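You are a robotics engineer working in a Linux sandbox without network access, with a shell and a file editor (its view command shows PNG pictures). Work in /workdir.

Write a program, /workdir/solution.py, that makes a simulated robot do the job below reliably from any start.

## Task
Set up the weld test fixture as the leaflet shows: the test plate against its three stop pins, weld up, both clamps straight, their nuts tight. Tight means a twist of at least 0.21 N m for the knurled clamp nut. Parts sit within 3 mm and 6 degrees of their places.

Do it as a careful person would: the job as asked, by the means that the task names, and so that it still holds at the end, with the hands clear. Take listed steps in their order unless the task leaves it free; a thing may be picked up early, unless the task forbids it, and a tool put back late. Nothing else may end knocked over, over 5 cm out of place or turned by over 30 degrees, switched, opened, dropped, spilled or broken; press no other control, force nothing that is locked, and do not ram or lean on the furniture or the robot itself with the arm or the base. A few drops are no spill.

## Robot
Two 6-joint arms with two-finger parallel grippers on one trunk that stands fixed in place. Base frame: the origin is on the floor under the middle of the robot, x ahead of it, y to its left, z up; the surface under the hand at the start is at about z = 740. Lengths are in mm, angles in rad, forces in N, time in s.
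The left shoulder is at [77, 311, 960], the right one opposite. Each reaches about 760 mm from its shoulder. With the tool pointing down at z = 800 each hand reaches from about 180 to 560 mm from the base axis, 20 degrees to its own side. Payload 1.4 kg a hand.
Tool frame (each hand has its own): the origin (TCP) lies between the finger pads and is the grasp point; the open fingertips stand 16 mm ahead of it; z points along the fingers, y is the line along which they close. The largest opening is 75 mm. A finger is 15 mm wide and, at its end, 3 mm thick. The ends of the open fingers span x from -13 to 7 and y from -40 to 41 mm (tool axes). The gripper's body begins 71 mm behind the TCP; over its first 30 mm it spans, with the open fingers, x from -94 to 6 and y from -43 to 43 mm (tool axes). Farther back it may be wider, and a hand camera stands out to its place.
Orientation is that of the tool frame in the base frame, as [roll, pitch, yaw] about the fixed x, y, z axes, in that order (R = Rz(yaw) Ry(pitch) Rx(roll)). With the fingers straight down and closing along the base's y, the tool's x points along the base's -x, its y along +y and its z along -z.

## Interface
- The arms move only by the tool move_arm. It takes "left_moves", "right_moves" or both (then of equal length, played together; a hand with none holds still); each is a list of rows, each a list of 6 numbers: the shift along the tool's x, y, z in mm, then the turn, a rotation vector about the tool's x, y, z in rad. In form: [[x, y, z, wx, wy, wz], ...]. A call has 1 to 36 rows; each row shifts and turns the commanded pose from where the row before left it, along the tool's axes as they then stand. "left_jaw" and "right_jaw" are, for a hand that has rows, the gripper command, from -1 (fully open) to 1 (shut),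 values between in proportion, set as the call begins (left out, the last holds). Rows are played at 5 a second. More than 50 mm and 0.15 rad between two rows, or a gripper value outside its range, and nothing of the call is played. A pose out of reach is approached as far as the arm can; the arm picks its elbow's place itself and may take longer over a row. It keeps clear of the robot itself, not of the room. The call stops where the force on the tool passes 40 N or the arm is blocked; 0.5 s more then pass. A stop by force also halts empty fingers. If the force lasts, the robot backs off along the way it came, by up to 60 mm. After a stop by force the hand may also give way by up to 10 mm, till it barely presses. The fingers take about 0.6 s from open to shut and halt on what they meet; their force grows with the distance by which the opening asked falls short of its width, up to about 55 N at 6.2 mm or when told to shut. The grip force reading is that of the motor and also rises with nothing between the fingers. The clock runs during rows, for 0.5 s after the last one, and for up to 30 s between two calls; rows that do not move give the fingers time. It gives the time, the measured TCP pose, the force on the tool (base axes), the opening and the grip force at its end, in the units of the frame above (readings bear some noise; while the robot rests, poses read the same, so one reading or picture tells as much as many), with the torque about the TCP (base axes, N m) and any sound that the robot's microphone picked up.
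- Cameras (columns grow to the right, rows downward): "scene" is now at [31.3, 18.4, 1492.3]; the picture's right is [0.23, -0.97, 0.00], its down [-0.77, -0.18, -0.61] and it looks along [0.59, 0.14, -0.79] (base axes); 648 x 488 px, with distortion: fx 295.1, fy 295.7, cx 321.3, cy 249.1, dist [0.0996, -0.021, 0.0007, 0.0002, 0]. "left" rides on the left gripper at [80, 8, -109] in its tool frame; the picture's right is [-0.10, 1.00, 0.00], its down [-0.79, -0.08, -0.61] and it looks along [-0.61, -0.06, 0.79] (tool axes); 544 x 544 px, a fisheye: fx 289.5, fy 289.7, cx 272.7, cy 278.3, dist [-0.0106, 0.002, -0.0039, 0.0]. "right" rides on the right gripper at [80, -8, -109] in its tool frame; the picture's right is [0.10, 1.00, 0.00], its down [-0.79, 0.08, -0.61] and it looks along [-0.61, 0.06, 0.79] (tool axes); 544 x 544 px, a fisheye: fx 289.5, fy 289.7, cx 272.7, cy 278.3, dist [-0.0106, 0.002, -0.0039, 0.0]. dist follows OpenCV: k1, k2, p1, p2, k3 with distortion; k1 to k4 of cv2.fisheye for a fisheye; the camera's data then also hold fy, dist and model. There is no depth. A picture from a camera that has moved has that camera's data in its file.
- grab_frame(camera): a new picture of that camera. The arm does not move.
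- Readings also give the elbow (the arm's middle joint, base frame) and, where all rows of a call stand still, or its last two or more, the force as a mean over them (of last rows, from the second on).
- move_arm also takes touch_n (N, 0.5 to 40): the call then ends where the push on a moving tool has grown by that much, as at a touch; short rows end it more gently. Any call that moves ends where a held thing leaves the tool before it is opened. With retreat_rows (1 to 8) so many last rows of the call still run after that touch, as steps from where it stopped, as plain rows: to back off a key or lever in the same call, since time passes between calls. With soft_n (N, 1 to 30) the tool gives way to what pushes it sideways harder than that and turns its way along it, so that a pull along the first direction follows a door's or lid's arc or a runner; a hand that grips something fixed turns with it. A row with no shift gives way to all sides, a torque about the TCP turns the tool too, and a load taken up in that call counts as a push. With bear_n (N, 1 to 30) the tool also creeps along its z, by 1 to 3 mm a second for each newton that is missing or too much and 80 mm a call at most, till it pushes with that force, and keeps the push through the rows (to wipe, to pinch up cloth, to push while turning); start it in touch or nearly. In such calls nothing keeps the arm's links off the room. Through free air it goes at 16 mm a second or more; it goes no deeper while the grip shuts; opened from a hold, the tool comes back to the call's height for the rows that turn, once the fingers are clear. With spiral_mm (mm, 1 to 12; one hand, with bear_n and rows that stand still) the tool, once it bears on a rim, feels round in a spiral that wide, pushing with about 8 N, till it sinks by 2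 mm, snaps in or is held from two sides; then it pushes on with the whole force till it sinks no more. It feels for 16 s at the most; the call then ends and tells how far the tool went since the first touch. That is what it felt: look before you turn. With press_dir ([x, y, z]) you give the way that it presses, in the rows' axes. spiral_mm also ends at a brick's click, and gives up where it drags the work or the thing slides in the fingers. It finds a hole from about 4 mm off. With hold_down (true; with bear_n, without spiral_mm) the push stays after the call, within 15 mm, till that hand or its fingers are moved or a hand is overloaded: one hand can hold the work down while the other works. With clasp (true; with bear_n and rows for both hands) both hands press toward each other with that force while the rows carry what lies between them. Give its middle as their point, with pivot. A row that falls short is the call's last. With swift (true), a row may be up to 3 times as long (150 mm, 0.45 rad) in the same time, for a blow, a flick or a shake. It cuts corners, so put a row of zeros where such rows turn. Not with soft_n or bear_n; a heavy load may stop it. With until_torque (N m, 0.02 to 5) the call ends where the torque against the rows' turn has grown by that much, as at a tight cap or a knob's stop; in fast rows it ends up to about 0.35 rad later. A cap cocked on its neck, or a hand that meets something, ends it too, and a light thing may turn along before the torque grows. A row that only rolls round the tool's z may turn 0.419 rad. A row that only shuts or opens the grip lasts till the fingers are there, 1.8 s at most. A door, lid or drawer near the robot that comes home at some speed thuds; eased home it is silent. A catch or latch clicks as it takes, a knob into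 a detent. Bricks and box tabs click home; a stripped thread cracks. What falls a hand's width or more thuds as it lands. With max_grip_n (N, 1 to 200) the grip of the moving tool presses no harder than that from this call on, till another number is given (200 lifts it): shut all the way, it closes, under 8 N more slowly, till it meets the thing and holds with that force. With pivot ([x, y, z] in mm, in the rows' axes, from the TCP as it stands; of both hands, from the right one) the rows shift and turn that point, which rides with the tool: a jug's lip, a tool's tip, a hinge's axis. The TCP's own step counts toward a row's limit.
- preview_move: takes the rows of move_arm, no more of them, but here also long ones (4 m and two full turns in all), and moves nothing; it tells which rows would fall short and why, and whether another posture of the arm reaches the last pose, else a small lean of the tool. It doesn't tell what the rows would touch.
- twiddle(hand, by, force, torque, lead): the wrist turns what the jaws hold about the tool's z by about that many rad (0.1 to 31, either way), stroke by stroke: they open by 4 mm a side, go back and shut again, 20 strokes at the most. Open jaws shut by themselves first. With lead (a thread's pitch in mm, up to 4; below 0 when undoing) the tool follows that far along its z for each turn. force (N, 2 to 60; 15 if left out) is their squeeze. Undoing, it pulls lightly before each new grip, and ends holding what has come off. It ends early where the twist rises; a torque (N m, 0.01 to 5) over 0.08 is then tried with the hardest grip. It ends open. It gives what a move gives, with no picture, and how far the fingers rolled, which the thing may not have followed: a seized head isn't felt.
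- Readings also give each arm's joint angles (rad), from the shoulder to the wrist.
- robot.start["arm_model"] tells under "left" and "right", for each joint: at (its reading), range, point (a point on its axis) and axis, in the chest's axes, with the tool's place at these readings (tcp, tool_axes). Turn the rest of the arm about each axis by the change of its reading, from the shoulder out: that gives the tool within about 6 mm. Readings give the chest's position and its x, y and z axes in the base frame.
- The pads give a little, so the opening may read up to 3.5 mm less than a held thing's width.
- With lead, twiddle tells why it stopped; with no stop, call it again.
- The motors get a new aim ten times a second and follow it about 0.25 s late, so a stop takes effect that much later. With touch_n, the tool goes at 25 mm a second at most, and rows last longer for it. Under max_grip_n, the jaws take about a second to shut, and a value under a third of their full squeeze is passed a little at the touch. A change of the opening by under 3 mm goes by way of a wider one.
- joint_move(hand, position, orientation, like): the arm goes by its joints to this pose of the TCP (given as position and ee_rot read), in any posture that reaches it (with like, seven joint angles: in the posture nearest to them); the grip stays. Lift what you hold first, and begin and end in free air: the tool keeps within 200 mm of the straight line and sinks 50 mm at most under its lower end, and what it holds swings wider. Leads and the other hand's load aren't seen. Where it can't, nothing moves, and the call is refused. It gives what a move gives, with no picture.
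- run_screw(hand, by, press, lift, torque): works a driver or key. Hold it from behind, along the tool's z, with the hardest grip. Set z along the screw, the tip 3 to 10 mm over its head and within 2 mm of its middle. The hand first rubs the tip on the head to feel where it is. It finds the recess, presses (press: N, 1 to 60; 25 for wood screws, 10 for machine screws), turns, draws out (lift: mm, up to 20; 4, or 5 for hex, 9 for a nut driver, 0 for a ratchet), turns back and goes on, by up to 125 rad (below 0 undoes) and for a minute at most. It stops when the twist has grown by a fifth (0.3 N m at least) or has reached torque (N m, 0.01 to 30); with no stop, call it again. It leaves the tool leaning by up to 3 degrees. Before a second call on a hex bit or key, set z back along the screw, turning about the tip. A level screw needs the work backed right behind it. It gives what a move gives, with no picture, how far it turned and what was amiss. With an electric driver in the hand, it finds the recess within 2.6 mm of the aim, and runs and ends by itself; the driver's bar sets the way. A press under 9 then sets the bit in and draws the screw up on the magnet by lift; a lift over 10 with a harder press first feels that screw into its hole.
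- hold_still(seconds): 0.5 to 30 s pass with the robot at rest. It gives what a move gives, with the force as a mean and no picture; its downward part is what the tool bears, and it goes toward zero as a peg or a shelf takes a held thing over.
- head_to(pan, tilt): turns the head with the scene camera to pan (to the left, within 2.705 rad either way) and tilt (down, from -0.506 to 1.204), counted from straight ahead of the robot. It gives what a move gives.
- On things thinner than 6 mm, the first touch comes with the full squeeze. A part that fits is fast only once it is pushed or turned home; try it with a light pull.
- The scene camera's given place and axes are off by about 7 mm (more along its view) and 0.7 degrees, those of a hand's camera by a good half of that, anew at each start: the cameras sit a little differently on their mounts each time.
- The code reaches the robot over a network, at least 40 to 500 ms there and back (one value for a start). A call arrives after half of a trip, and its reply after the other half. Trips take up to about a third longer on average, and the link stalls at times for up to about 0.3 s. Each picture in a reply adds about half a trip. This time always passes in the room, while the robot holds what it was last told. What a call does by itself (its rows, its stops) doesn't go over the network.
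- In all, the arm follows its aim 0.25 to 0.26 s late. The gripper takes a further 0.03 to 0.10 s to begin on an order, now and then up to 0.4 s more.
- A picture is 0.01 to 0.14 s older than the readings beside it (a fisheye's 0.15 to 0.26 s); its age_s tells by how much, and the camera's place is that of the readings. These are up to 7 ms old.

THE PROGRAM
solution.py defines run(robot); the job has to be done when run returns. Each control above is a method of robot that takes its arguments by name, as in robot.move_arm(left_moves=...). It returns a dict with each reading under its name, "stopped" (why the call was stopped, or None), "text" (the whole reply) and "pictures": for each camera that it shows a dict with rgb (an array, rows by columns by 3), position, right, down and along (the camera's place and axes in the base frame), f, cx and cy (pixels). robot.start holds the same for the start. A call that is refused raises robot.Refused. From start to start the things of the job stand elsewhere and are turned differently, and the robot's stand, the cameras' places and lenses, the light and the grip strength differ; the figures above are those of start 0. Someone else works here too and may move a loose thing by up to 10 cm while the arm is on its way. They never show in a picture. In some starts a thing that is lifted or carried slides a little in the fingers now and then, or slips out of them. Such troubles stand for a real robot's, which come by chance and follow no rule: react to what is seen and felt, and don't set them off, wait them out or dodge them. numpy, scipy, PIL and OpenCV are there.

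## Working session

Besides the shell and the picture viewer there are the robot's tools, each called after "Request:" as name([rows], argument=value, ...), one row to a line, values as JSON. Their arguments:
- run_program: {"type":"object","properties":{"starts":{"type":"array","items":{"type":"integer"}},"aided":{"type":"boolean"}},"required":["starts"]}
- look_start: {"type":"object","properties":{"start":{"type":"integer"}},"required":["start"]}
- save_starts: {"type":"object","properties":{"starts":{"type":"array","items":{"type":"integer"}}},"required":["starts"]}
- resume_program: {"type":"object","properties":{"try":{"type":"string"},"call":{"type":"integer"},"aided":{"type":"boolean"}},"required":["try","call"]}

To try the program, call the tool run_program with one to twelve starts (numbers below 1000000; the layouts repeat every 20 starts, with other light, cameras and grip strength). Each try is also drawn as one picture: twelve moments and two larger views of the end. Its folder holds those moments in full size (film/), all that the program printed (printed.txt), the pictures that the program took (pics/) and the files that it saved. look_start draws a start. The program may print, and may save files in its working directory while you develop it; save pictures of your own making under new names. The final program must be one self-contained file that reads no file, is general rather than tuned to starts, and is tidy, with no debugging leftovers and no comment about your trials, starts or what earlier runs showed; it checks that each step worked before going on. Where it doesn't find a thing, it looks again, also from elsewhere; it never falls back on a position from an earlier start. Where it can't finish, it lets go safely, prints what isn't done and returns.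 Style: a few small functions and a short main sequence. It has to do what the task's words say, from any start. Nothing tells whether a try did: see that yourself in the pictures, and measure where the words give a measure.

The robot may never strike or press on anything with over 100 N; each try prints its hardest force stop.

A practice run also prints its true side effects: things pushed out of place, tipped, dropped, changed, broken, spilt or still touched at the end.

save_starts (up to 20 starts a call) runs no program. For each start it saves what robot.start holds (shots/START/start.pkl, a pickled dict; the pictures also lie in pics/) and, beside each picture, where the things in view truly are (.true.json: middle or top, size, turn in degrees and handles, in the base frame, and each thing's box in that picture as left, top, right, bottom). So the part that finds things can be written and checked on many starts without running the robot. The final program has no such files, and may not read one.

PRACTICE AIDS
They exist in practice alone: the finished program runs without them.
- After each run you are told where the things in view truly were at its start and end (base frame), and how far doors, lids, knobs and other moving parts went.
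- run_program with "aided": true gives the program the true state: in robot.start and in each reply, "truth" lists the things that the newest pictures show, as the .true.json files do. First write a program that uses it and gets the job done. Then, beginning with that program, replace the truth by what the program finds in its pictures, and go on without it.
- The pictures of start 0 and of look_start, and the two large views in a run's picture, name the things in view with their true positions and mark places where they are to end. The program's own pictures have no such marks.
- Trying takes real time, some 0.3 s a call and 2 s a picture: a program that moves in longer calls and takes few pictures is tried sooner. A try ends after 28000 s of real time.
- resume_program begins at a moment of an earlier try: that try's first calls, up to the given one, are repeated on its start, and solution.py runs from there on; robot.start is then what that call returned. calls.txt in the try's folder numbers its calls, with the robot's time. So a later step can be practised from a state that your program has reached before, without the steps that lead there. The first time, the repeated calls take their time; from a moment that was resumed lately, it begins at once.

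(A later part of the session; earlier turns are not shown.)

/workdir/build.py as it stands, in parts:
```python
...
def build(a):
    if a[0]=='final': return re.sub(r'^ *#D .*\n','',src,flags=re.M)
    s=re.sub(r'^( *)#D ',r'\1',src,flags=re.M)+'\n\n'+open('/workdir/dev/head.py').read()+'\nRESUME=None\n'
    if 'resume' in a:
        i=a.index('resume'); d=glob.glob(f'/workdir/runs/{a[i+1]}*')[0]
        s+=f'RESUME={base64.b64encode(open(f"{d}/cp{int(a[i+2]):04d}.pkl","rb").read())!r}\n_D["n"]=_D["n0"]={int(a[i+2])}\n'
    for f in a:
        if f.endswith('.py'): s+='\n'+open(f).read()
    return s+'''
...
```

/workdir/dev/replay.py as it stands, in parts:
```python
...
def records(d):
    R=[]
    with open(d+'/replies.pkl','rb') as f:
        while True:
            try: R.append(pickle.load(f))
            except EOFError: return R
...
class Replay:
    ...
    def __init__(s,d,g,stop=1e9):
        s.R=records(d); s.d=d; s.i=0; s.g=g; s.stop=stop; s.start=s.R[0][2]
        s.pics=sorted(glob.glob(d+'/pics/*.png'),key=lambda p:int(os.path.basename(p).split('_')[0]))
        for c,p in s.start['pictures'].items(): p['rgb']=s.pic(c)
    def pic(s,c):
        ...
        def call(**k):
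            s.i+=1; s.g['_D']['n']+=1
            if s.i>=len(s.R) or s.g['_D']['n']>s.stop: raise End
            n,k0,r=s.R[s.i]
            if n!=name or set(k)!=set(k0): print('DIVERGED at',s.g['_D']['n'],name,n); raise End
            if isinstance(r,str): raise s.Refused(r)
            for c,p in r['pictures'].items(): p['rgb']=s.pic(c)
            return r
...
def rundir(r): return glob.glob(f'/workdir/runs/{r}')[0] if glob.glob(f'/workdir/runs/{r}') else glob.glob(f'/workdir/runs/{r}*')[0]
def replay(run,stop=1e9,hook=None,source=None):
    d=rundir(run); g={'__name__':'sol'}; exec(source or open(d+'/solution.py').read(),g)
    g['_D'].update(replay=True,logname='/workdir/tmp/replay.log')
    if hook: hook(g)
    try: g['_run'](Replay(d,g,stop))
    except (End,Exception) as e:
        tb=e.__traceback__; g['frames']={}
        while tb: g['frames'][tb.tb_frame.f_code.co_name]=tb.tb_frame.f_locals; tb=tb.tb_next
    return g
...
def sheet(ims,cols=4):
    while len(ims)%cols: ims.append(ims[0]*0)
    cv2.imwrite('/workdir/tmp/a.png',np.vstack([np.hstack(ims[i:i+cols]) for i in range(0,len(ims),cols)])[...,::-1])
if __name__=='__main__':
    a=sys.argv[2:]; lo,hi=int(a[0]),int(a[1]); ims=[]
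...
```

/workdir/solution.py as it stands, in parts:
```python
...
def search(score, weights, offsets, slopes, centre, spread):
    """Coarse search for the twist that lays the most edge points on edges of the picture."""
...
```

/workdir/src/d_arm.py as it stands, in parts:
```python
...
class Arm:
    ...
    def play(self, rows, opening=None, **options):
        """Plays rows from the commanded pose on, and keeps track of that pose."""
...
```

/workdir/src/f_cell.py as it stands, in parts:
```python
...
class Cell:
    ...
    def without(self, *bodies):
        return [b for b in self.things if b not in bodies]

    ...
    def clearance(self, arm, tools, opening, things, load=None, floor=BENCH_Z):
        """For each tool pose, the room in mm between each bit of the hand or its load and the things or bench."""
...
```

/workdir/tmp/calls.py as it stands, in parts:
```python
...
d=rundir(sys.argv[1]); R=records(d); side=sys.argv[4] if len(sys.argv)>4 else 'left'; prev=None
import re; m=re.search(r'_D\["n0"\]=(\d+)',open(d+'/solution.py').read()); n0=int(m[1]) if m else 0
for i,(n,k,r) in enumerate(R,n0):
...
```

```bash
cd /workdir && grep -v -e travel -e watch -e ' look' -e 'find nut' -e 'MOVED nut' runs/010_start4/log.txt | grep -B5 -A6 TROUBLE | cut -c1-175 | head -120
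```

```text
207   at grasp [ 0.3 -0.4  0.1 -0.1  0.2 -0.2] [-2.3 -0.2  2.7]
208   closed [ 1.4 -0.1  0.8 -0.   0.1 -0.2] [-0.7 -0.6  2.9] 12.7
214   measure pin 1.5 0.34/19 [ 1.5 -0.3  1.7  0.1  0.5  0. ]
214   measure pin 5 0.34/19 [ 1.5 -0.3  1.8  0.3  0.7  0. ]
214   measure pin 12 0.34/19 [ 1.5 -0.3  1.8  0.6  0.9  0.2]
214 TROUBLE the pin has shifted in the fingers ['do_step', 'set_round', 'mate', 'hover', 'measure']
217   set down [ 6.9 -5.5  6.6 -1.6 -1.9 -0.1] [-0.5 -0.3  5.6]
224   presence [('shield', '0.48'), ('rack', '0.60'), ('plate', '0.79'), ('clamp', '0.70'), ('clamp', '0.65'), ('nut', '0.34'), ('nut', '0.28'), ('washer', '0.23'), ('washer',
230   refit pin 0.31/16 [ 0.2 -0.  -0.2 -0.  -0.  -0. ] [400.2  -0.  751.8]
233   refit pin 0.13/6 [ 0.6  2.2 -1.1 -0.   0.  -0. ] [538.2  51.  760.9]
233   find pin [('0.46', array([418., -16.])), ('0.46', array([418., -16.])), ('0.39', array([743.,  88.]))]
238   find pin [('0.45', array([752., -35.])), ('0.52', array([417.,   2.])), ('0.52', array([417.,   2.]))]
241   FOUND [416.9   2.5 740. ] [0. 0. 1.]
241   plan pin right take 0.1 on 1.1 direct 1.2 from [417   2 750] h40 t39 to [538  49 771] h48 t39 True
245   refit pin 0.41/24 [-0.2 -1.4  1.2 -0.  -0.   0. ] [416.7   1.  741.2]
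245 TROUBLE the pin is not where it was ['do_step', 'set_round', 'bring', 'grip']
251   presence [('shield', '0.47'), ('rack', '0.59'), ('plate', '0.78'), ('clamp', '0.67'), ('clamp', '0.63'), ('nut', '0.32'), ('nut', '0.26'), ('washer', '0.24'), ('washer',
258   refit pin 0.77/42 [-2.8 -4.6  4.5 -0.  -0.   0. ] [414.1  -2.1 744.5]
258   plan pin right take 0.1 on 1.1 direct 1.1 from [414  -2 754] h40 t39 to [538  49 771] h48 t39 True
262   refit pin 0.85/51 [-2.6 -1.8  5.1 -0.   0.   0. ] [411.6  -3.8 749.6]
265   refit pin 0.93/55 [-2.2 -2.   2.2 -0.   0.  -0. ] [409.4  -5.8 751.9]
267   at grasp [ 0.2 -0.1  0.6  0.  -0.1  0. ] [-0.8 -0.9  0.8]
--
635 CHECKPOINT washer
635 STEP washer [  0. -78.  38.]
635   plan washer right take 0.8 on 1.1 direct 2.0 from [ 563 -355  743] h-6 t39 to [557 -91 803] h30 t39 True
639   refit washer 0.84/67 [ 1.4  1.1 -1.5 -0.   0.  -0. ] [ 564.2 -354.2  738.5]
642   refit washer 0.29/22 [ 1.2  0.4  0.1 -0.   0.  -0. ] [ 565.4 -353.8  738.7]
642 TROUBLE the washer is not where it was ['do_step', 'set_round', 'bring', 'grip']
649   presence [('shield', '0.47'), ('rack', '0.11'), ('nut', '0.32'), ('nut', '0.28')]
651   find rack [('0.69', array([454., 268.])), ('0.28', array([469., 230.])), ('0.04', array([429., 332.])), ('0.01', array([ 783., -176.]))]
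651   MOVED rack [-49.4 -23.   -0.5  -0.   -0.   18.3]
655   refit washer 0.11/8 [-2.3 -4.1 -1.5  0.  -0.  -0. ] [ 561.9 -358.3  737.1]
658   refit washer 0.23/13 [ 0.3  1.9  3.5  0.  -0.  -0. ] [557.  -89.5 803.5]
658   find washer [('0.14', array([ 553., -270.])), ('0.14', array([ 553., -270.])), ('0.10', array([ 493., -410.])), ('-0.03', array([ 488., -399.]))]
--
946   find shield [('0.19', array([ 652., -305.])), ('0.34', array([ 653., -322.]))]
949   find shield [('0.42', array([ 663., -329.]))]
952   FOUND [ 662.7 -329.2  748. ] [ 0. -0.  1.]
952   shield plan 2.781433523362673 3.7631797121840513 turn -14.999999999999998 [ 629 -377  806] h60 t69 [617 -71 832] h86 t69
955   refit shield 0.23/13 [-3.   0.6  1.5  2.   3.1  9.7] [ 659.7 -328.6  749.5]
955 TROUBLE the shield is not where it was ['do_step', 'set_shield', 'take_shield', 'grip']
958   presence [('rack', '0.71')]
961   refit shield 0.66/37 [-0.6  1.9 -0.3  0.1 -0.9 -1.1] [ 662.1 -327.3  747.7]
961   shield plan 2.5368640314799746 3.7642242011699603 turn -13.0 [ 630 -376  806] h61 t69 [617 -71 832] h86 t69
964   refit shield 0.21/11 [-2.   3.2  1.7  2.3  3.8 10.6] [ 660.2 -324.1  749.4]
964 TROUBLE the shield is not where it was ['do_step', 'set_shield', 'take_shield', 'grip']
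967   presence [('rack', '0.71')]
970   refit shield 0.61/35 [-1.6 -1.7 -0.1 -0.1  0.   0.2] [ 660.5 -329.   747.6]
973   refit shield 0.12/6 [-0.2  3.1 -1.7  1.7 -0.1 -2.4] [627.1 -10.3 760.3]
973   find shield []
973   find shield []
977   find shield [('0.69', array([ 656., -332.])), ('0.40', array([ 666., -307.]))]
--
1015   find shield []
1017 STOPPED stopped (left hand): the force on the tool passed its limit at 40 N (the readings are from after the stop); the commanded pose is now the measured one
1018   find shield []
1021   find shield []
1024   find shield []
1025 TROUBLE the shield is not to be found ['do_step', 'recover', 'find_again']
```

```bash
cd /workdir && cat > lg <<'E'
#!/bin/bash
# lg RUN from to [extra grep -v patterns]
awk -v a=$2 -v b=$3 '$1+0>=a && $1+0<=b' runs/$1/log.txt | grep -v -E "${4:-travel|watch| look|find nut|MOVED nut|presence|short|CHECKP}" | cut -c1-170
E
chmod +x lg; grep TROUBLE runs/010_start4/log.txt | cut -c1-120; ./lg 010_start4 918 946; echo; ./lg 010_start19 332 413 | head -30; echo; ./lg 010_start1 357 380;  grep -B3 -A8 'TROUBLE the [sc]' runs/010_start[67]/log.txt -h | grep -v -E "travel|watch| look|find nut|MOVED nut|presence" | cut -c1-150
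```

```text
214 TROUBLE the pin has shifted in the fingers ['do_step', 'set_round', 'mate', 'hover', 'measure']
245 TROUBLE the pin is not where it was ['do_step', 'set_round', 'bring', 'grip']
301 TROUBLE the post is not where it was ['do_step', 'set_round', 'mate', 'hover', 'travel', 'follow', 'move', 'play']
642 TROUBLE the washer is not where it was ['do_step', 'set_round', 'bring', 'grip']
910 TROUBLE the shield is not where it was ['do_step', 'set_shield', 'hover', 'travel', 'follow', 'move', 'play']
955 TROUBLE the shield is not where it was ['do_step', 'set_shield', 'take_shield', 'grip']
964 TROUBLE the shield is not where it was ['do_step', 'set_shield', 'take_shield', 'grip']
1025 TROUBLE the shield is not to be found ['do_step', 'recover', 'find_again']
918   refit shield 0.07/6 [ 1.  -0.4 -1.5 -0.  -0.2 -0.5] [ 659.9 -237.5  806.9]
921   refit shield 0.08/4 [-1.1  1.4 -4.5  0.4 -0.6 -0.6] [626.1 -12.  757.5]
921   find shield [('0.40', array([ 655., -352.])), ('0.46', array([ 661., -328.]))]
924   find shield []
924   find shield []
927   find shield [('0.70', array([ 656., -332.])), ('0.39', array([ 666., -306.]))]
930   find shield []
932   find shield [('0.46', array([ 653., -329.])), ('0.10', array([ 676., -282.]))]
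935   find shield []
937   find shield [('0.65', array([ 657., -328.])), ('0.56', array([ 653., -340.]))]
940   find shield []
943   find shield []
946   find shield [('0.19', array([ 652., -305.])), ('0.34', array([ 653., -322.]))]

332   plan plate left take 0.8 on 2.1 direct 2.9 from [653 285 744] h-34 t40 to [604  55 783] h-79 t40 True
335   refit plate 0.17/25 [ 5.3 -6.7  0.9  0.  -0.  14.6] [658.7 278.7 740.6]
335 TROUBLE the plate is not where it was ['do_step', 'set_plate', 'bring', 'grip']
347   refit plate 0.18/28 [ 5.6 -0.9  1.8  0.   0.  -0.9] [659.  284.4 741.5]
350   refit plate 0.13/19 [ 2.7 -5.1 -3.   0.   0.   1. ] [611.2  53.3 773. ]
350   find plate [('0.07', array([648., 287.])), ('0.16', array([698., 282.]))]
353   find plate [('0.49', array([607., 290.])), ('0.49', array([607., 290.])), ('0.47', array([666., 285.]))]
356   FOUND [607.  290.2 740. ] [ 0. -0.  1.]
356   plan plate left take 0.5 on 2.2 direct 2.8 from [607 290 745] h-5 t39 to [604  55 783] h-79 t40 True
359   refit plate 0.29/38 [ 1.6 -1.1 -0.7  0.  -0.   0.7] [608.6 289.1 739.3]
359 TROUBLE the plate is not where it was ['do_step', 'set_plate', 'bring', 'grip']
369   refit plate 0.44/63 [-0.2 -0.6 -3.2  0.  -0.   0.7] [606.8 289.6 736.8]
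372   refit plate 0.17/27 [-2.2 -5.1  1.8 -0.  -0.  -0.9] [606.3  53.3 777.8]
372   find plate [('0.69', array([666., 285.]))]
375   find plate [('0.12', array([632., 287.])), ('0.09', array([683., 283.]))]
375   find plate []
378   find plate [('0.66', array([669., 286.])), ('0.30', array([ 804., -171.])), ('-0.10', array([781., 112.]))]
381   find plate [('0.12', array([633., 288.])), ('0.12', array([684., 283.]))]
383   find plate [('0.63', array([667., 288.])), ('0.04', array([713., 284.])), ('0.12', array([797.,  -7.]))]
386   find plate [('0.08', array([637., 287.])), ('0.12', array([686., 283.]))]
388   find plate [('0.68', array([665., 286.])), ('0.34', array([810., -29.])), ('-0.12', array([783., 114.]))]
391   find plate [('0.08', array([640., 287.])), ('0.11', array([689., 283.]))]
394   find plate []
397   find plate []
400   find plate []
403   find plate []
407   find plate [('0.19', array([634., 259.]))]
410   find plate [('0.10', array([700., 282.])), ('0.71', array([665., 285.]))]
413   FOUND [665.5 284.8 740. ] [-0.  0.  1.]
413   plan plate left take 0.5 on 2.2 direct 2.7 from [665 285 744] h-5 t39 to [604  55 783] h-79 t40 True

357   refit plate 0.18/23 [ 4.1 -3.3  3.  -0.  -0.  -0. ] [586.  347.8 742.3]
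357 TROUBLE the plate is not where it was ['do_step', 'set_plate', 'bring', 'grip']
375   refit plate 0.00/0 [ 0.9 -0.3  2.1  0.  -0.  -1.8] [582.8 350.8 741.4]
378   refit plate 0.15/23 [ 0.5  1.7 -1.1 -0.   0.   0.4] [560.9  97.9 774.9]
378   find plate [('0.68', array([637., 278.]))]
487   refit clamp 0.00/0 [-0.9 -0.   0.  -0.  -0.  -0.1] [371.8 -94.4 739.7]
487 TROUBLE the clamp is not where it was ['do_step', 'set_clamp', 'bring', 'grip']
500   refit clamp 0.00/0 [-0.7 -0.8  0.4 -0.  -0.   0.1] [372.  -95.2 740. ]
--
464   refit clamp 0.02/2 [ 1.5 -1.5  0.   0.   0.  -1.5] [ 448.5 -194.2  740. ]
464 TROUBLE the clamp is not where it was ['do_step', 'set_clamp', 'bring', 'grip']
--
805   refit stand 0.41/31 [ 1.9  0.8  0.2  0.  -0.   0.5] [ 636.6 -266.6  762.2]
805 TROUBLE the shield is not where it was ['do_step', 'set_shield', 'take_shield', 'grip']
812   refit shield 0.77/43 [ 2.5  0.6 -1.2 -0.5 -2.2  0.3] [ 637.2 -266.7  746.8]
812   shield plan 2.6459120601056396 3.1915429597284986 turn -11.0 [ 611 -319  805] h68 t66 [629 -45 832] h86 t66
```

View /workdir/runs/010_start4/film.png

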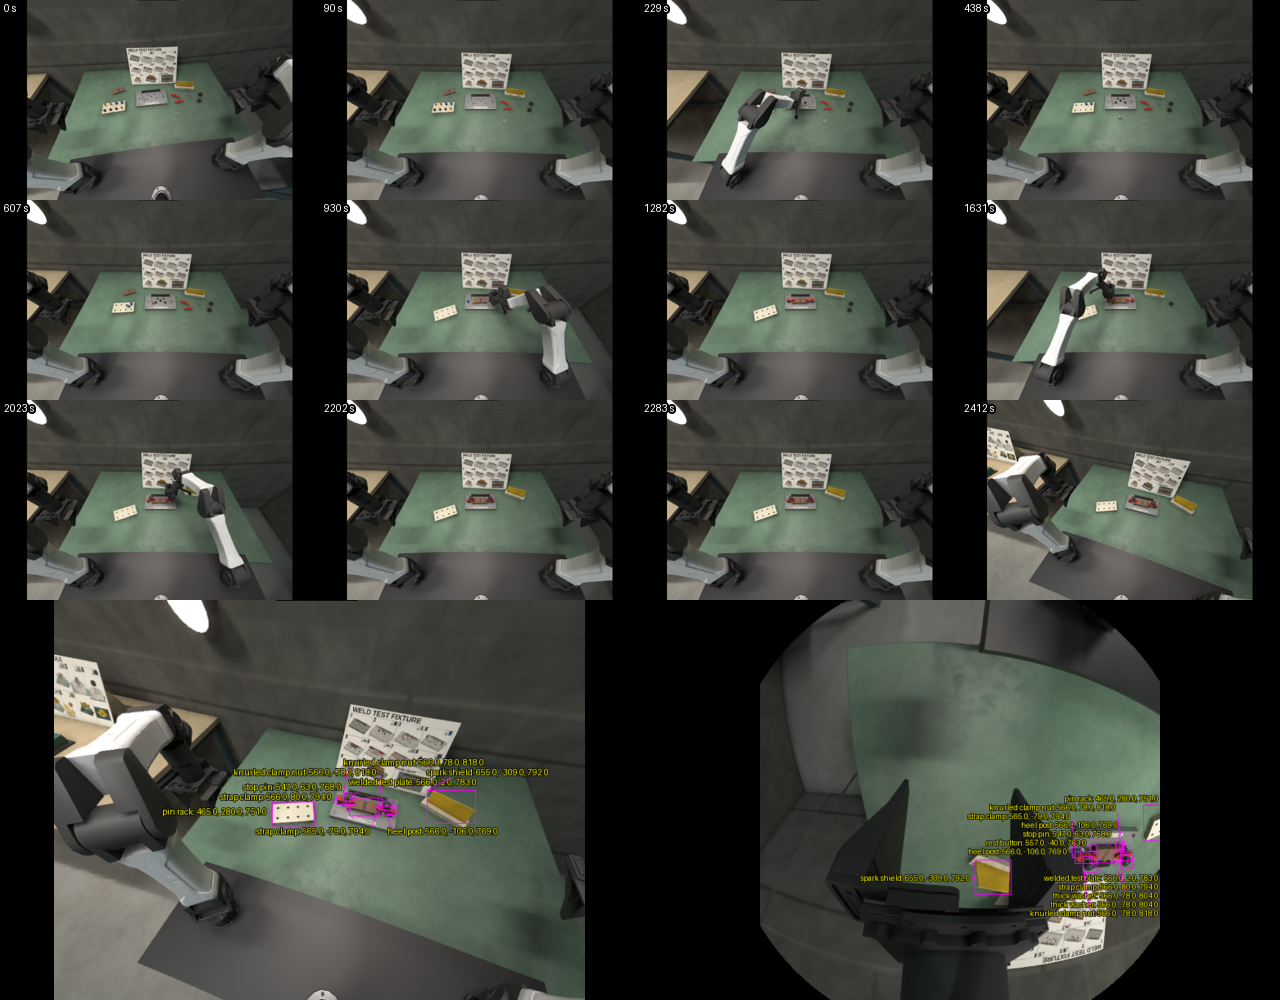

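```bash
cd /workdir && cat > tmp/t2.py <<'E'
import sys; sys.path.insert(0,'dev')
from replay import *
def hook(g):
    Arm=g['Arm']; play=Arm.play; C=g['Cell']; init=C.__init__
    def i2(s,r): init(s,r); g['CELL']=s
    C.__init__=i2
    def p2(self,*a,**k):
        play(self,*a,**k); cell=g['CELL']
        for b in cell.without(self.held):
            r=cell.clearance(self,self.T[None],self.opening,[b],floor=0)[0]
            if r.min()<-8: print(g['_D']['n'],self.side,b.kind,'%.1f'%r.min(),r.argmin(),len(r),sys._getframe(2).f_code.co_name)
    Arm.play=p2
g=replay(sys.argv[1],2000,hook)
E
python3 tmp/t2.py 010_start4; ./lg 010_start4 1012 1018 xxx;  ./lg 010_start4 895 912 xxx; ./lg 010_start4 299 330
python3 - <<'E'
import sys; sys.path.insert(0,'dev')
from replay import *
for s in (4,5):
    R=records(f'runs/010_start{s}')
    for i,(n,k,r) in enumerate(R):
        if isinstance(r,dict) and r.get('stopped') and 'left the' in r['stopped']:
            side='left' if 'left_moves' in k else 'right'
            print(s,i,[(R[j][2]['time'],R[j][2][side+'_position'],R[j][2][side+'_grip_width']) for j in (i-2,i-1,i)])
E
```

```text
Trying again: the pin has shifted in the fingers.
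Trying again: the pin is not where it was.
Trying again: the post is not where it was.
410 left rack -16.7 285 308 drag_nearer
411 left rack -15.7 285 308 let_go
Trying again: the washer is not where it was.
Trying again: the shield is not where it was.
Trying again: the shield is not where it was.
Trying again: the shield is not where it was.
Trying again: the shield is not to be found.
Stopped: the shield could not be set. Not done: shield
1012   travel left [430. 380. 900.] top 990 merit 10.0
1015   look left False [0. 0. 0. 0. 0. 0.]
1015   find shield []
1015   travel left [560. 330. 900.] top 904 merit 8.0
1017 STOPPED stopped (left hand): the force on the tool passed its limit at 40 N (the readings are from after the stop); the commanded pose is now the measured one
1018   look left False [0. 0. 0. 0. 0. 0.]
1018   find shield []
1018   travel left [520. 180. 900.] top 901 merit 8.0
895   look left 0.82/178 [-0. -0. -0. -0. -0. -0.]
896   look right 0.84/177 [ 0. -0. -0.  0. -0. -0.]
896   refit clamp 0.86/77 [-0.6  0.2  0.   0.   0.   0.6] [556.  -90.8 788. ]
896   after clamp [-0.7  0.7  0.   0.   0.   1. ]
896   RESULT nut [-0.1 -0.1 -0.3 -0.  -0.  -0. ]
896 CHECKPOINT nut
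896 STEP shield [70.6  0.   0. ]
896   shield plan 2.7408964014221255 3.8681561208282655 turn -14.999999999999998 [ 618 -374  806] h61 t63 [615 -71 832] h84 t64
897   travel right [ 613.4 -383.2  881.8] top 920 merit 10.0
900   look right 0.91/67 [-0.4  1.   0.9  0.   0.   0.1]
900   refit stand 0.61/49 [ 0.3 12.9 -1.   0.  -0.   1.3] [ 652.1 -312.9  761. ]
900   refit shield 0.85/27 [ 1.2 -1.2  0.1 -0.2 -2.8  0.3] [ 653.3 -314.1  747. ]
900   travel right [ 616.5 -372.5  841.8] top 882 merit 4.0
903   look right 0.88/58 [-0.1  0.1  0.3  0.  -0.   0. ]
903   refit stand 0.66/55 [-1.2 -2.   1.2 -0.   0.  -0.3] [ 650.8 -314.8  762.1]
903   refit shield 0.96/26 [-0.   0.1 -0.  -0.4  0.4  0. ] [ 652.  -315.9  748.2]
907   at grasp [-0.6  0.7  0.4  0.3  0.3  0.2] [-0.4  0.8  1.3]
908   closed [ 2.5 -0.3  0.5 -0.2 -1.   0.4] [-0.2  0.1  0.4] 2.3
909   lean [ -0.  -0.  13.   0. -12.   0.]
909   travel right [613.  -81.6 860.3] top 880 merit 4.0
910 STOPPED stopped in row 8 (right hand): the held thing left the tool; the commanded pose is now the measured one
910 TROUBLE the shield is not where it was ['do_step', 'set_shield', 'hover', 'travel', 'follow', 'move', 'play']
910   travel left [260. 460. 990.] top 990 merit 10.0
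911   travel right [ 260. -460.  990.] top 990 merit 0.1
301 STOPPED stopped in row 8 (left hand): the held thing left the tool; the commanded pose is now the measured one
310   refit post 0.10/6 [-0.1 -0.3 -0.3 -0.   0.   0. ] [576.6 227.4 857.9]
314   refit post 0.08/4 [-0.8  3.7  0.8 -0.   0.  -0. ] [ 555.9 -115.8  762.8]
314   find post [('0.41', array([514., 262.])), ('0.41', array([514., 262.])), ('0.41', array([514., 262.])), ('0.06', array([510., 248.]))]
317   find post [('0.59', array([514., 262.])), ('0.59', array([514., 262.])), ('0.15', array([511., 248.]))]
320   FOUND [514.2 262.4 771.9] [-0.4 -0.9 -0. ]
320   plan post left take 7.6 on 7.7 direct 42.4 from [506 243 775] h-113 t24 to [383 -13 752] h-144 t24 False
324   refit post 0.98/61 [ 0.5 -0.1 -1.2  0.  -0.  -0.8] [514.7 262.3 770.7]
327   refit post 0.97/60 [ 0.4  0.1 -1.   0.  -0.   0.2] [515.1 262.4 769.7]
329   at grasp [-0.8  0.   0.6  0.1 -0.2 -0.1] [-7.8 -1.3  2.2]
330   closed [ 0.4  0.2  0.5  0.1  0.  -0. ] [-6.  -0.7  0.6] 16.6
4 301 [(593.0, [528.4, 287.9, 811.3], 16.6), (595.1, [528.4, 287.9, 811.4], 16.6), (597.5, [577.2, 241.4, 893.7], 0.0)]
4 784 [(1724.2, [567.1, 80.4, 830.6], 30.9), (1731.4, [554.0, 59.4, 835.9], 43.7), (1735.3, [533.5, 71.9, 831.6], 0.0)]
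4 886 [(2097.7, [563.3, -77.2, 824.5], 30.9), (2103.9, [564.9, -84.0, 827.9], 43.9), (2108.8, [584.8, -78.3, 833.2], 0.0)]
4 910 [(2145.4, [625.0, -362.6, 819.0], 2.3), (2148.0, [623.6, -362.9, 844.8], 2.3), (2150.4, [637.5, -288.6, 878.4], 0.0)]
5 134 [(178.7, [378.8, 289.2, 771.8], 16.5), (180.3, [378.5, 289.3, 788.7], 16.5), (183.3, [514.1, 201.4, 863.2], 0.0)]
5 202 [(309.6, [317.7, -31.7, 759.6], 16.5), (311.1, [318.5, -31.1, 776.3], 17.7), (312.3, [315.7, -36.0, 793.5], 0.0)]
```

```bash
cd /workdir && cat > dev/pics.py <<'E'
"""pics.py RUN:call[:x:y:w] ... -> tmp/a.png (picture taken at that call)"""
import sys; sys.path.insert(0,'/workdir/dev')
from replay import *
import re
def picture(run,call):
    d=rundir(run); R=records(d); m=re.search(r'_D\["n0"\]=(\d+)',open(d+'/solution.py').read()); n0=int(m[1]) if m else 0
    pics=sorted(glob.glob(d+'/pics/*.png'),key=lambda p:int(os.path.basename(p).split('_')[0]))
    for i,(n,k,r) in enumerate(R,n0):
        for c in (r['pictures'] if isinstance(r,dict) else ()):
            p=next(p for p in pics if p.endswith(c+'.png')); pics.remove(p)
            if i>=call: return p,c
if __name__=='__main__':
    ims=[]
    for a in sys.argv[1:]:
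        a=a.split(':'); p,c=picture(a[0],int(a[1])); im=cv2.imread(p)[...,::-1]
        if c!='scene': im=im[::-1,::-1]
        x,y,w=map(int,a[2:]) if len(a)>2 else (im.shape[1]//2,im.shape[0]//2,min(im.shape[:2]))
        sc=500/w; im=cv2.warpAffine(np.ascontiguousarray(im),np.array([[sc,0,250-x*sc],[0,sc,250-y*sc]]),(500,500),flags=cv2.INTER_CUBIC); im=((im/255)**.75*255).astype(np.uint8)
        cv2.putText(im,':'.join(a[:2]),(5,20),0,.6,(255,255,0),2); ims.append(im)
    sheet(ims,3)
E
rm -f tmp/a.png; python3 dev/pics.py 010_start5:83:272:260:160 010_start5:84:272:272:300 010_start5:222 010_start4:213:272:260:200 010_start4:214:272:272:300 010_start4:955
```

```text
(no output)
```

View /workdir/tmp/a.png

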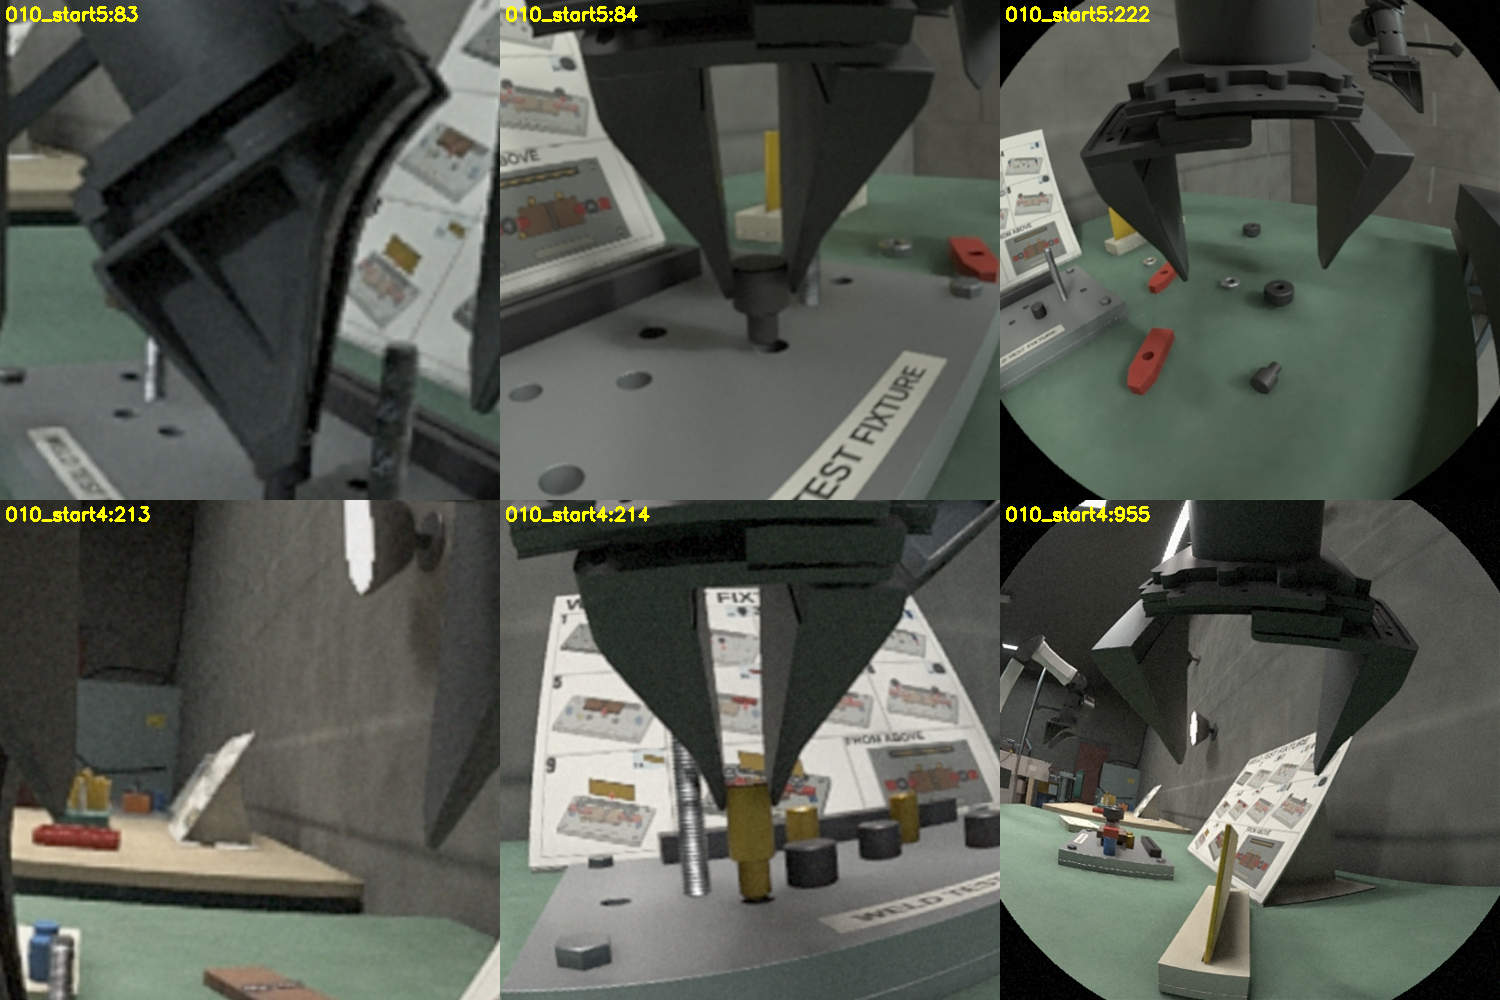

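```bash
cd /workdir && for s in 4 6 7 19; do echo == $s; grep -E 'stroke|STOPPED|after|RESULT nut' runs/010_start$s/log.txt | awk '!/stroke [0-9]/ || $5<0.8' | sed 's/; the commanded.*//; s/stopped in //' | cut -c1-150; grep -E '  clamp \[|ends|STAND|straddle' runs/010_start$s/log.txt | cut -c1-110; done
```

```text
== 4
301 STOPPED row 8 (left hand): the held thing left the tool
729   strokes left 37.0 [ 42. -91.]
780   stroke 15 h 0.6 19 [-1.2  5.2 -0.4  1.9 -0.2  0.8] 0.13 30.4
782   stroke 16 h 0.0 19 [-2.   7.1 -2.   2.4  0.6  2.8] 0.6 30.9
784 STOPPED row 15 (left hand): the held thing left the tool
784   stroke 17 h 0.0 5 [-27.9   3.7  -5.5   1.1   5.6  -4. ] -0.07 0.0
793   after plate [0.6 2.  0.  0.  0.  0.2]
795   after clamp [ 0.7  0.2  0.  -0.  -0.   2.1]
795   RESULT nut [ 0.4  0.1 -0.8  0.  -0.  -0. ]
826   strokes right 33.0 [ 84. -35.]
880   stroke 17 h 0.5 17 [ 0.4  0.  -1.  -0.6  0.2  0.3] 0.05 30.4
884   stroke 18 h 0.0 17 [-0.5  1.  -1.3 -0.7  0.9  2.3] 0.6 30.9
886 STOPPED row 20 (right hand): the held thing left the tool
886   stroke 19 h 0.0 12 [20.4  2.2  7.7 -0.1 -5.1 -3.2] -0.05 0.0
894   after plate [-0.3  2.3  0.   0.   0.   0.2]
896   after clamp [-0.7  0.7  0.   0.   0.   1. ]
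896   RESULT nut [-0.1 -0.1 -0.3 -0.  -0.  -0. ]
910 STOPPED row 8 (right hand): the held thing left the tool
1017 STOPPED stopped (left hand): the force on the tool passed its limit at 40 N (the readings are from after the stop)
502   clamp [ -0.4  -0.3   0.   -0.    0.  -28.8]
520   clamp [ 0.8  0.5 -0.   0.   0.   2.9]
604   clamp [-0.7  0.6  0.   0.   0.   0.5]
729   clamp [ 0.7 -0.   0.  -0.  -0.   3. ]
826   clamp [-0.1  0.4  0.   0.   0.   0.4]
== 6
679   strokes left 41.0 [ 42. -91.]
730   stroke 15 h 0.5 19 [ 1.5  1.7 -4.2  0.7 -0.1  1.2] 0.08 30.5
732   stroke 16 h 0.0 19 [ 1.5  2.3 -4.3  0.9  0.8  2.2] 0.65 31.1
734   stroke 17 h 0.0 19 [ 1.6  0.6 -4.1  0.6  0.7  2.4] 0.54 30.9
744   after plate [ 1.1  0.6 -0.  -0.   0.  -2.5]
746   after clamp [-0.3 -0.3  0.  -0.   0.  -1.1]
746   RESULT nut [ 0.2 -0.4 -0.7 -0.  -0.   0. ]
774   strokes right 37.0 [ 84. -35.]
829   stroke 17 h 0.4 17 [ 2.3 -0.3  2.9 -0.2 -0.6  0.4] 0.12 30.1
833 STOPPED row 17 (right hand): the torque grew by the amount asked
833   stroke 18 h -0.0 8 [ 2.2  2.4  3.9 -0.  -1.3  0.7] -0.07 30.2
835   stroke 19 h 0.0 17 [ 0.7  0.6  0.6 -0.3  0.3  1.3] 0.3 30.5
837   stroke 20 h 0.0 17 [-0.1  1.1  1.  -0.4  0.8  2.4] 0.59 30.9
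846   after plate [ 0.7  0.5 -0.  -0.   0.  -2.9]
848   after clamp [0.3 0.2 0.  0.  0.  0.9]
848   RESULT nut [-0.   0.2 -0.5 -0.  -0.  -0. ]
479   clamp [-0.6 -0.5 -0.   0.  -0.   0.1]
546   clamp [-0.4 -0.5 -0.   0.   0.  16.1]
563   clamp [ 1.  -0.  -0.   0.   0.   9.4]
577   clamp [ 1.3 -0.2 -0.   0.   0.   7. ]
590   clamp [ 1.  -0.1 -0.   0.   0.   0.9]
679   clamp [-0.9 -0.4  0.  -0.   0.  -0.9]
774   clamp [ 1.1  0.3  0.   0.  -0.  -0. ]
879   straddle 1.9958499352744212 [641 -47 825] h85 t77
888   ends [-75.2  -0.   -1.1  74.8  -0.2  -1. ] [ 0.1 -0.2 -1.1  0.1 -4.5 -0.1]
888   straddle 2.0752261028646073 [641 -47 825] h85 t77
901   ends [-74.9  -0.3  -1.   75.1  -0.1  -0.8] [ 0.2  0.1 -0.9  0.1 -4.4  0.1]
901   straddle 2.0835450434794334 [641 -47 825] h83 t77
913   ends [-75.   -0.2  -0.8  75.   -0.2  -0.7] [ 0.2  0.  -0.8  0.1 -4.8 -0. ]
913   straddle 1.9874188550984417 [641 -47 825] h85 t77
924   ends [-75.1   0.2  -0.6  74.9  -0.2  -0.9] [-0.  -0.1 -0.8 -0.1  1.6 -0.2]
928   STAND [ 11.4  -6.4   0.   -0.    0.  150.9]
943   STAND [ 29.2 -14.6  -0.    0.    0.  167.3]
== 7
636   strokes left 37.0 [ 42. -91.]
687   stroke 15 h 0.6 19 [-0.2 -0.4  2.6 -1.2 -0.   0.4] 0.07 31.2
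689   stroke 16 h 0.1 19 [ 0.  -1.6  4.3 -1.4  0.9  1.6] 0.71 30.2
691   stroke 17 h 0.0 19 [ 0.  -2.   5.4 -1.7  0.8  0.9] 0.38 30.2
695 STOPPED row 6 (left hand): the torque grew by the amount asked
695   stroke 18 h -0.3 0 [ 1.3  2.2  5.2 -0.5 -0.  -0.8] -0.23 31.0
704   after plate [ 1.8 -0.5 -0.   0.   0.  -1.5]
706   after clamp [ 0.5  0.4 -0.  -0.   0.  -0.7]
706   RESULT nut [-0.3 -0.6 -0.2  0.  -0.  -0. ]
737   strokes right 33.0 [ 91. -42.]
787   stroke 15 h 0.6 19 [ 0.3 -1.2 -3.3  0.1  0.1  0.6] 0.07 31.0
789   stroke 16 h 0.1 19 [ 0.3 -0.2 -2.5 -0.6  0.9  2.3] 0.54 31.1
791   stroke 17 h 0.0 19 [ 1.2 -0.9 -5.1 -0.9  0.8  3.4] 0.81 30.8
799   after plate [ 1.2 -0.1 -0.   0.   0.  -1.7]
801   after clamp [ 0.2  0.8 -0.   0.   0.   1.8]
801   RESULT nut [ 0.3  0.3 -0.8 -0.  -0.   0. ]
458   clamp [ 0.3  0.3 -0.   0.   0.   0.7]
517   clamp [ 0.5 -0.1  0.  -0.  -0.  15.5]
535   clamp [ 1.2 -0.4 -0.  -0.   0.   3.8]
548   clamp [ 1.4 -0.3 -0.   0.   0.   1.6]
636   clamp [ 0.1  0.6 -0.  -0.   0.  -0.2]
737   clamp [ 1.3  0.9 -0.   0.   0.   0.4]
841   straddle 1.9815583216462498 [638 -45 825] h84 t71
850   ends [-75.   -0.6  -1.   75.   -0.8  -0.7] [ 0.7  0.  -0.8  0.1 -5.1 -0.1]
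850   straddle 1.9753315289249886 [638 -45 825] h84 t71
863   ends [-75.    0.4  -0.4  75.    0.4   0.1] [-0.4  0.  -0.1  0.2  3.2  0. ]
863   straddle 1.974946633109729 [638 -45 825] h84 t71
874   ends [-74.8   0.5  -0.8  75.2   0.5  -0.1] [-0.5  0.2 -0.4  0.3  4.2  0. ]
874   straddle 1.9828607039403654 [638 -45 825] h84 t71
886   ends [-74.8   0.4  -0.8  75.2   0.6  -0.3] [-0.5  0.2 -0.5  0.2 -1.1  0.1]
890   STAND [  0.3  -4.   -0.    0.    0.  -11. ]
== 19
727   strokes left 41.0 [ 42. -77.]
782   stroke 17 h 0.6 17 [ 1.4 -0.7  2.7 -0.1  0.1  0.3] 0.14 30.8
786   stroke 18 h 0.0 17 [ 1.4 -1.   2.6 -0.2  1.   2.9] 0.64 30.6
788   stroke 19 h 0.0 17 [ 2.4 -2.2  3.7 -0.4  0.7  2. ] 0.79 30.4
797   after plate [0.9 2.1 0.  0.  0.  1.5]
799   after clamp [ 1.1 -0.4 -0.  -0.   0.  -0.3]
799   RESULT nut [ 0.7 -0.2 -0.5 -0.  -0.   0. ]
829   strokes right 57.0 [ 77. -28.]
887   stroke 18 h 0.7 15 [ 0.8 -0.   1.2  0.4 -1.  -0.5] 0.05 31.3
889   stroke 19 h 0.3 15 [ 1.  -0.2  1.2 -0.3 -0.9  0.6] 0.14 30.4
891   stroke 20 h 0.0 15 [-0.1  0.2  0.8 -0.2 -0.3  0.2] 0.33 30.6
895 STOPPED row 5 (right hand): the torque grew by the amount asked
895   stroke 21 h -0.3 0 [-0.9  1.8  0.3  0.5 -0.6 -1.6] -0.15 30.8
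897   stroke 22 h 0.0 15 [ 0.8 -0.7  2.6 -0.8  0.   1.3] 0.39 30.4
899   stroke 23 h 0.0 15 [ 0.7 -0.6  1.9 -0.4  0.1  1. ] 0.39 30.4
903   stroke 24 h -0.9 15 [ 0.1 -0.6  2.  -0.8 -0.1  1.1] 0.33 30.6
905   stroke 25 h 0.0 15 [-0.3  0.   1.  -0.5  0.3  1.5] 0.26 30.8
907   stroke 26 h 0.0 15 [-0.9  0.3  1.7 -0.8  0.1  1.5] 0.47 31.1
915   after plate [-0.1  2.   0.   0.   0.   0.9]
917   after clamp [-0.   0.2 -0.   0.   0.  -0.3]
917   RESULT nut [-0.4  0.1 -0.5 -0.  -0.   0. ]
554   clamp [ 1.1 -0.2 -0.   0.   0.   7.6]
569   clamp [ 1.3  0.1 -0.  -0.   0.   0.7]
614   clamp [  1.1   0.9  -0.   -0.    0.  -11.7]
631   clamp [ 0.9 -0.2 -0.   0.   0.   1.5]
727   clamp [ 1.3  0.  -0.  -0.   0.   0.7]
829   clamp [ 1.3  0.6 -0.   0.   0.  -0. ]
946   straddle 3.406036549749614 [681   0 825] h72 t77
955   ends [-75.7  -0.   -1.5  74.3  -0.6  -2.6] [ 0.3 -0.7 -2.1 -0.4 -4.6 -0.2]
955   straddle 3.5028688703161337 [681   0 825] h72 t77
968   ends [-74.9   1.   -1.3  75.1   0.5  -0.9] [-0.7  0.1 -1.1  0.2  5.1 -0.2]
968   straddle 3.4677425713805086 [681   0 825] h72 t77
980   ends [-74.9   0.5  -0.9  75.1   0.5  -0.9] [-0.5  0.1 -0.9  0.   5.  -0. ]
980   straddle 3.4778639536966844 [681   0 825] h72 t77
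993   ends [-74.6   0.4  -0.8  75.4   0.3  -0.8] [-0.3  0.4 -0.8  0.   4.8 -0. ]
997   STAND [ 7.2  6.9  0.  -0.   0.  29.4]
1012   STAND [25.5 16.3 -0.  -0.   0.  11.7]
```

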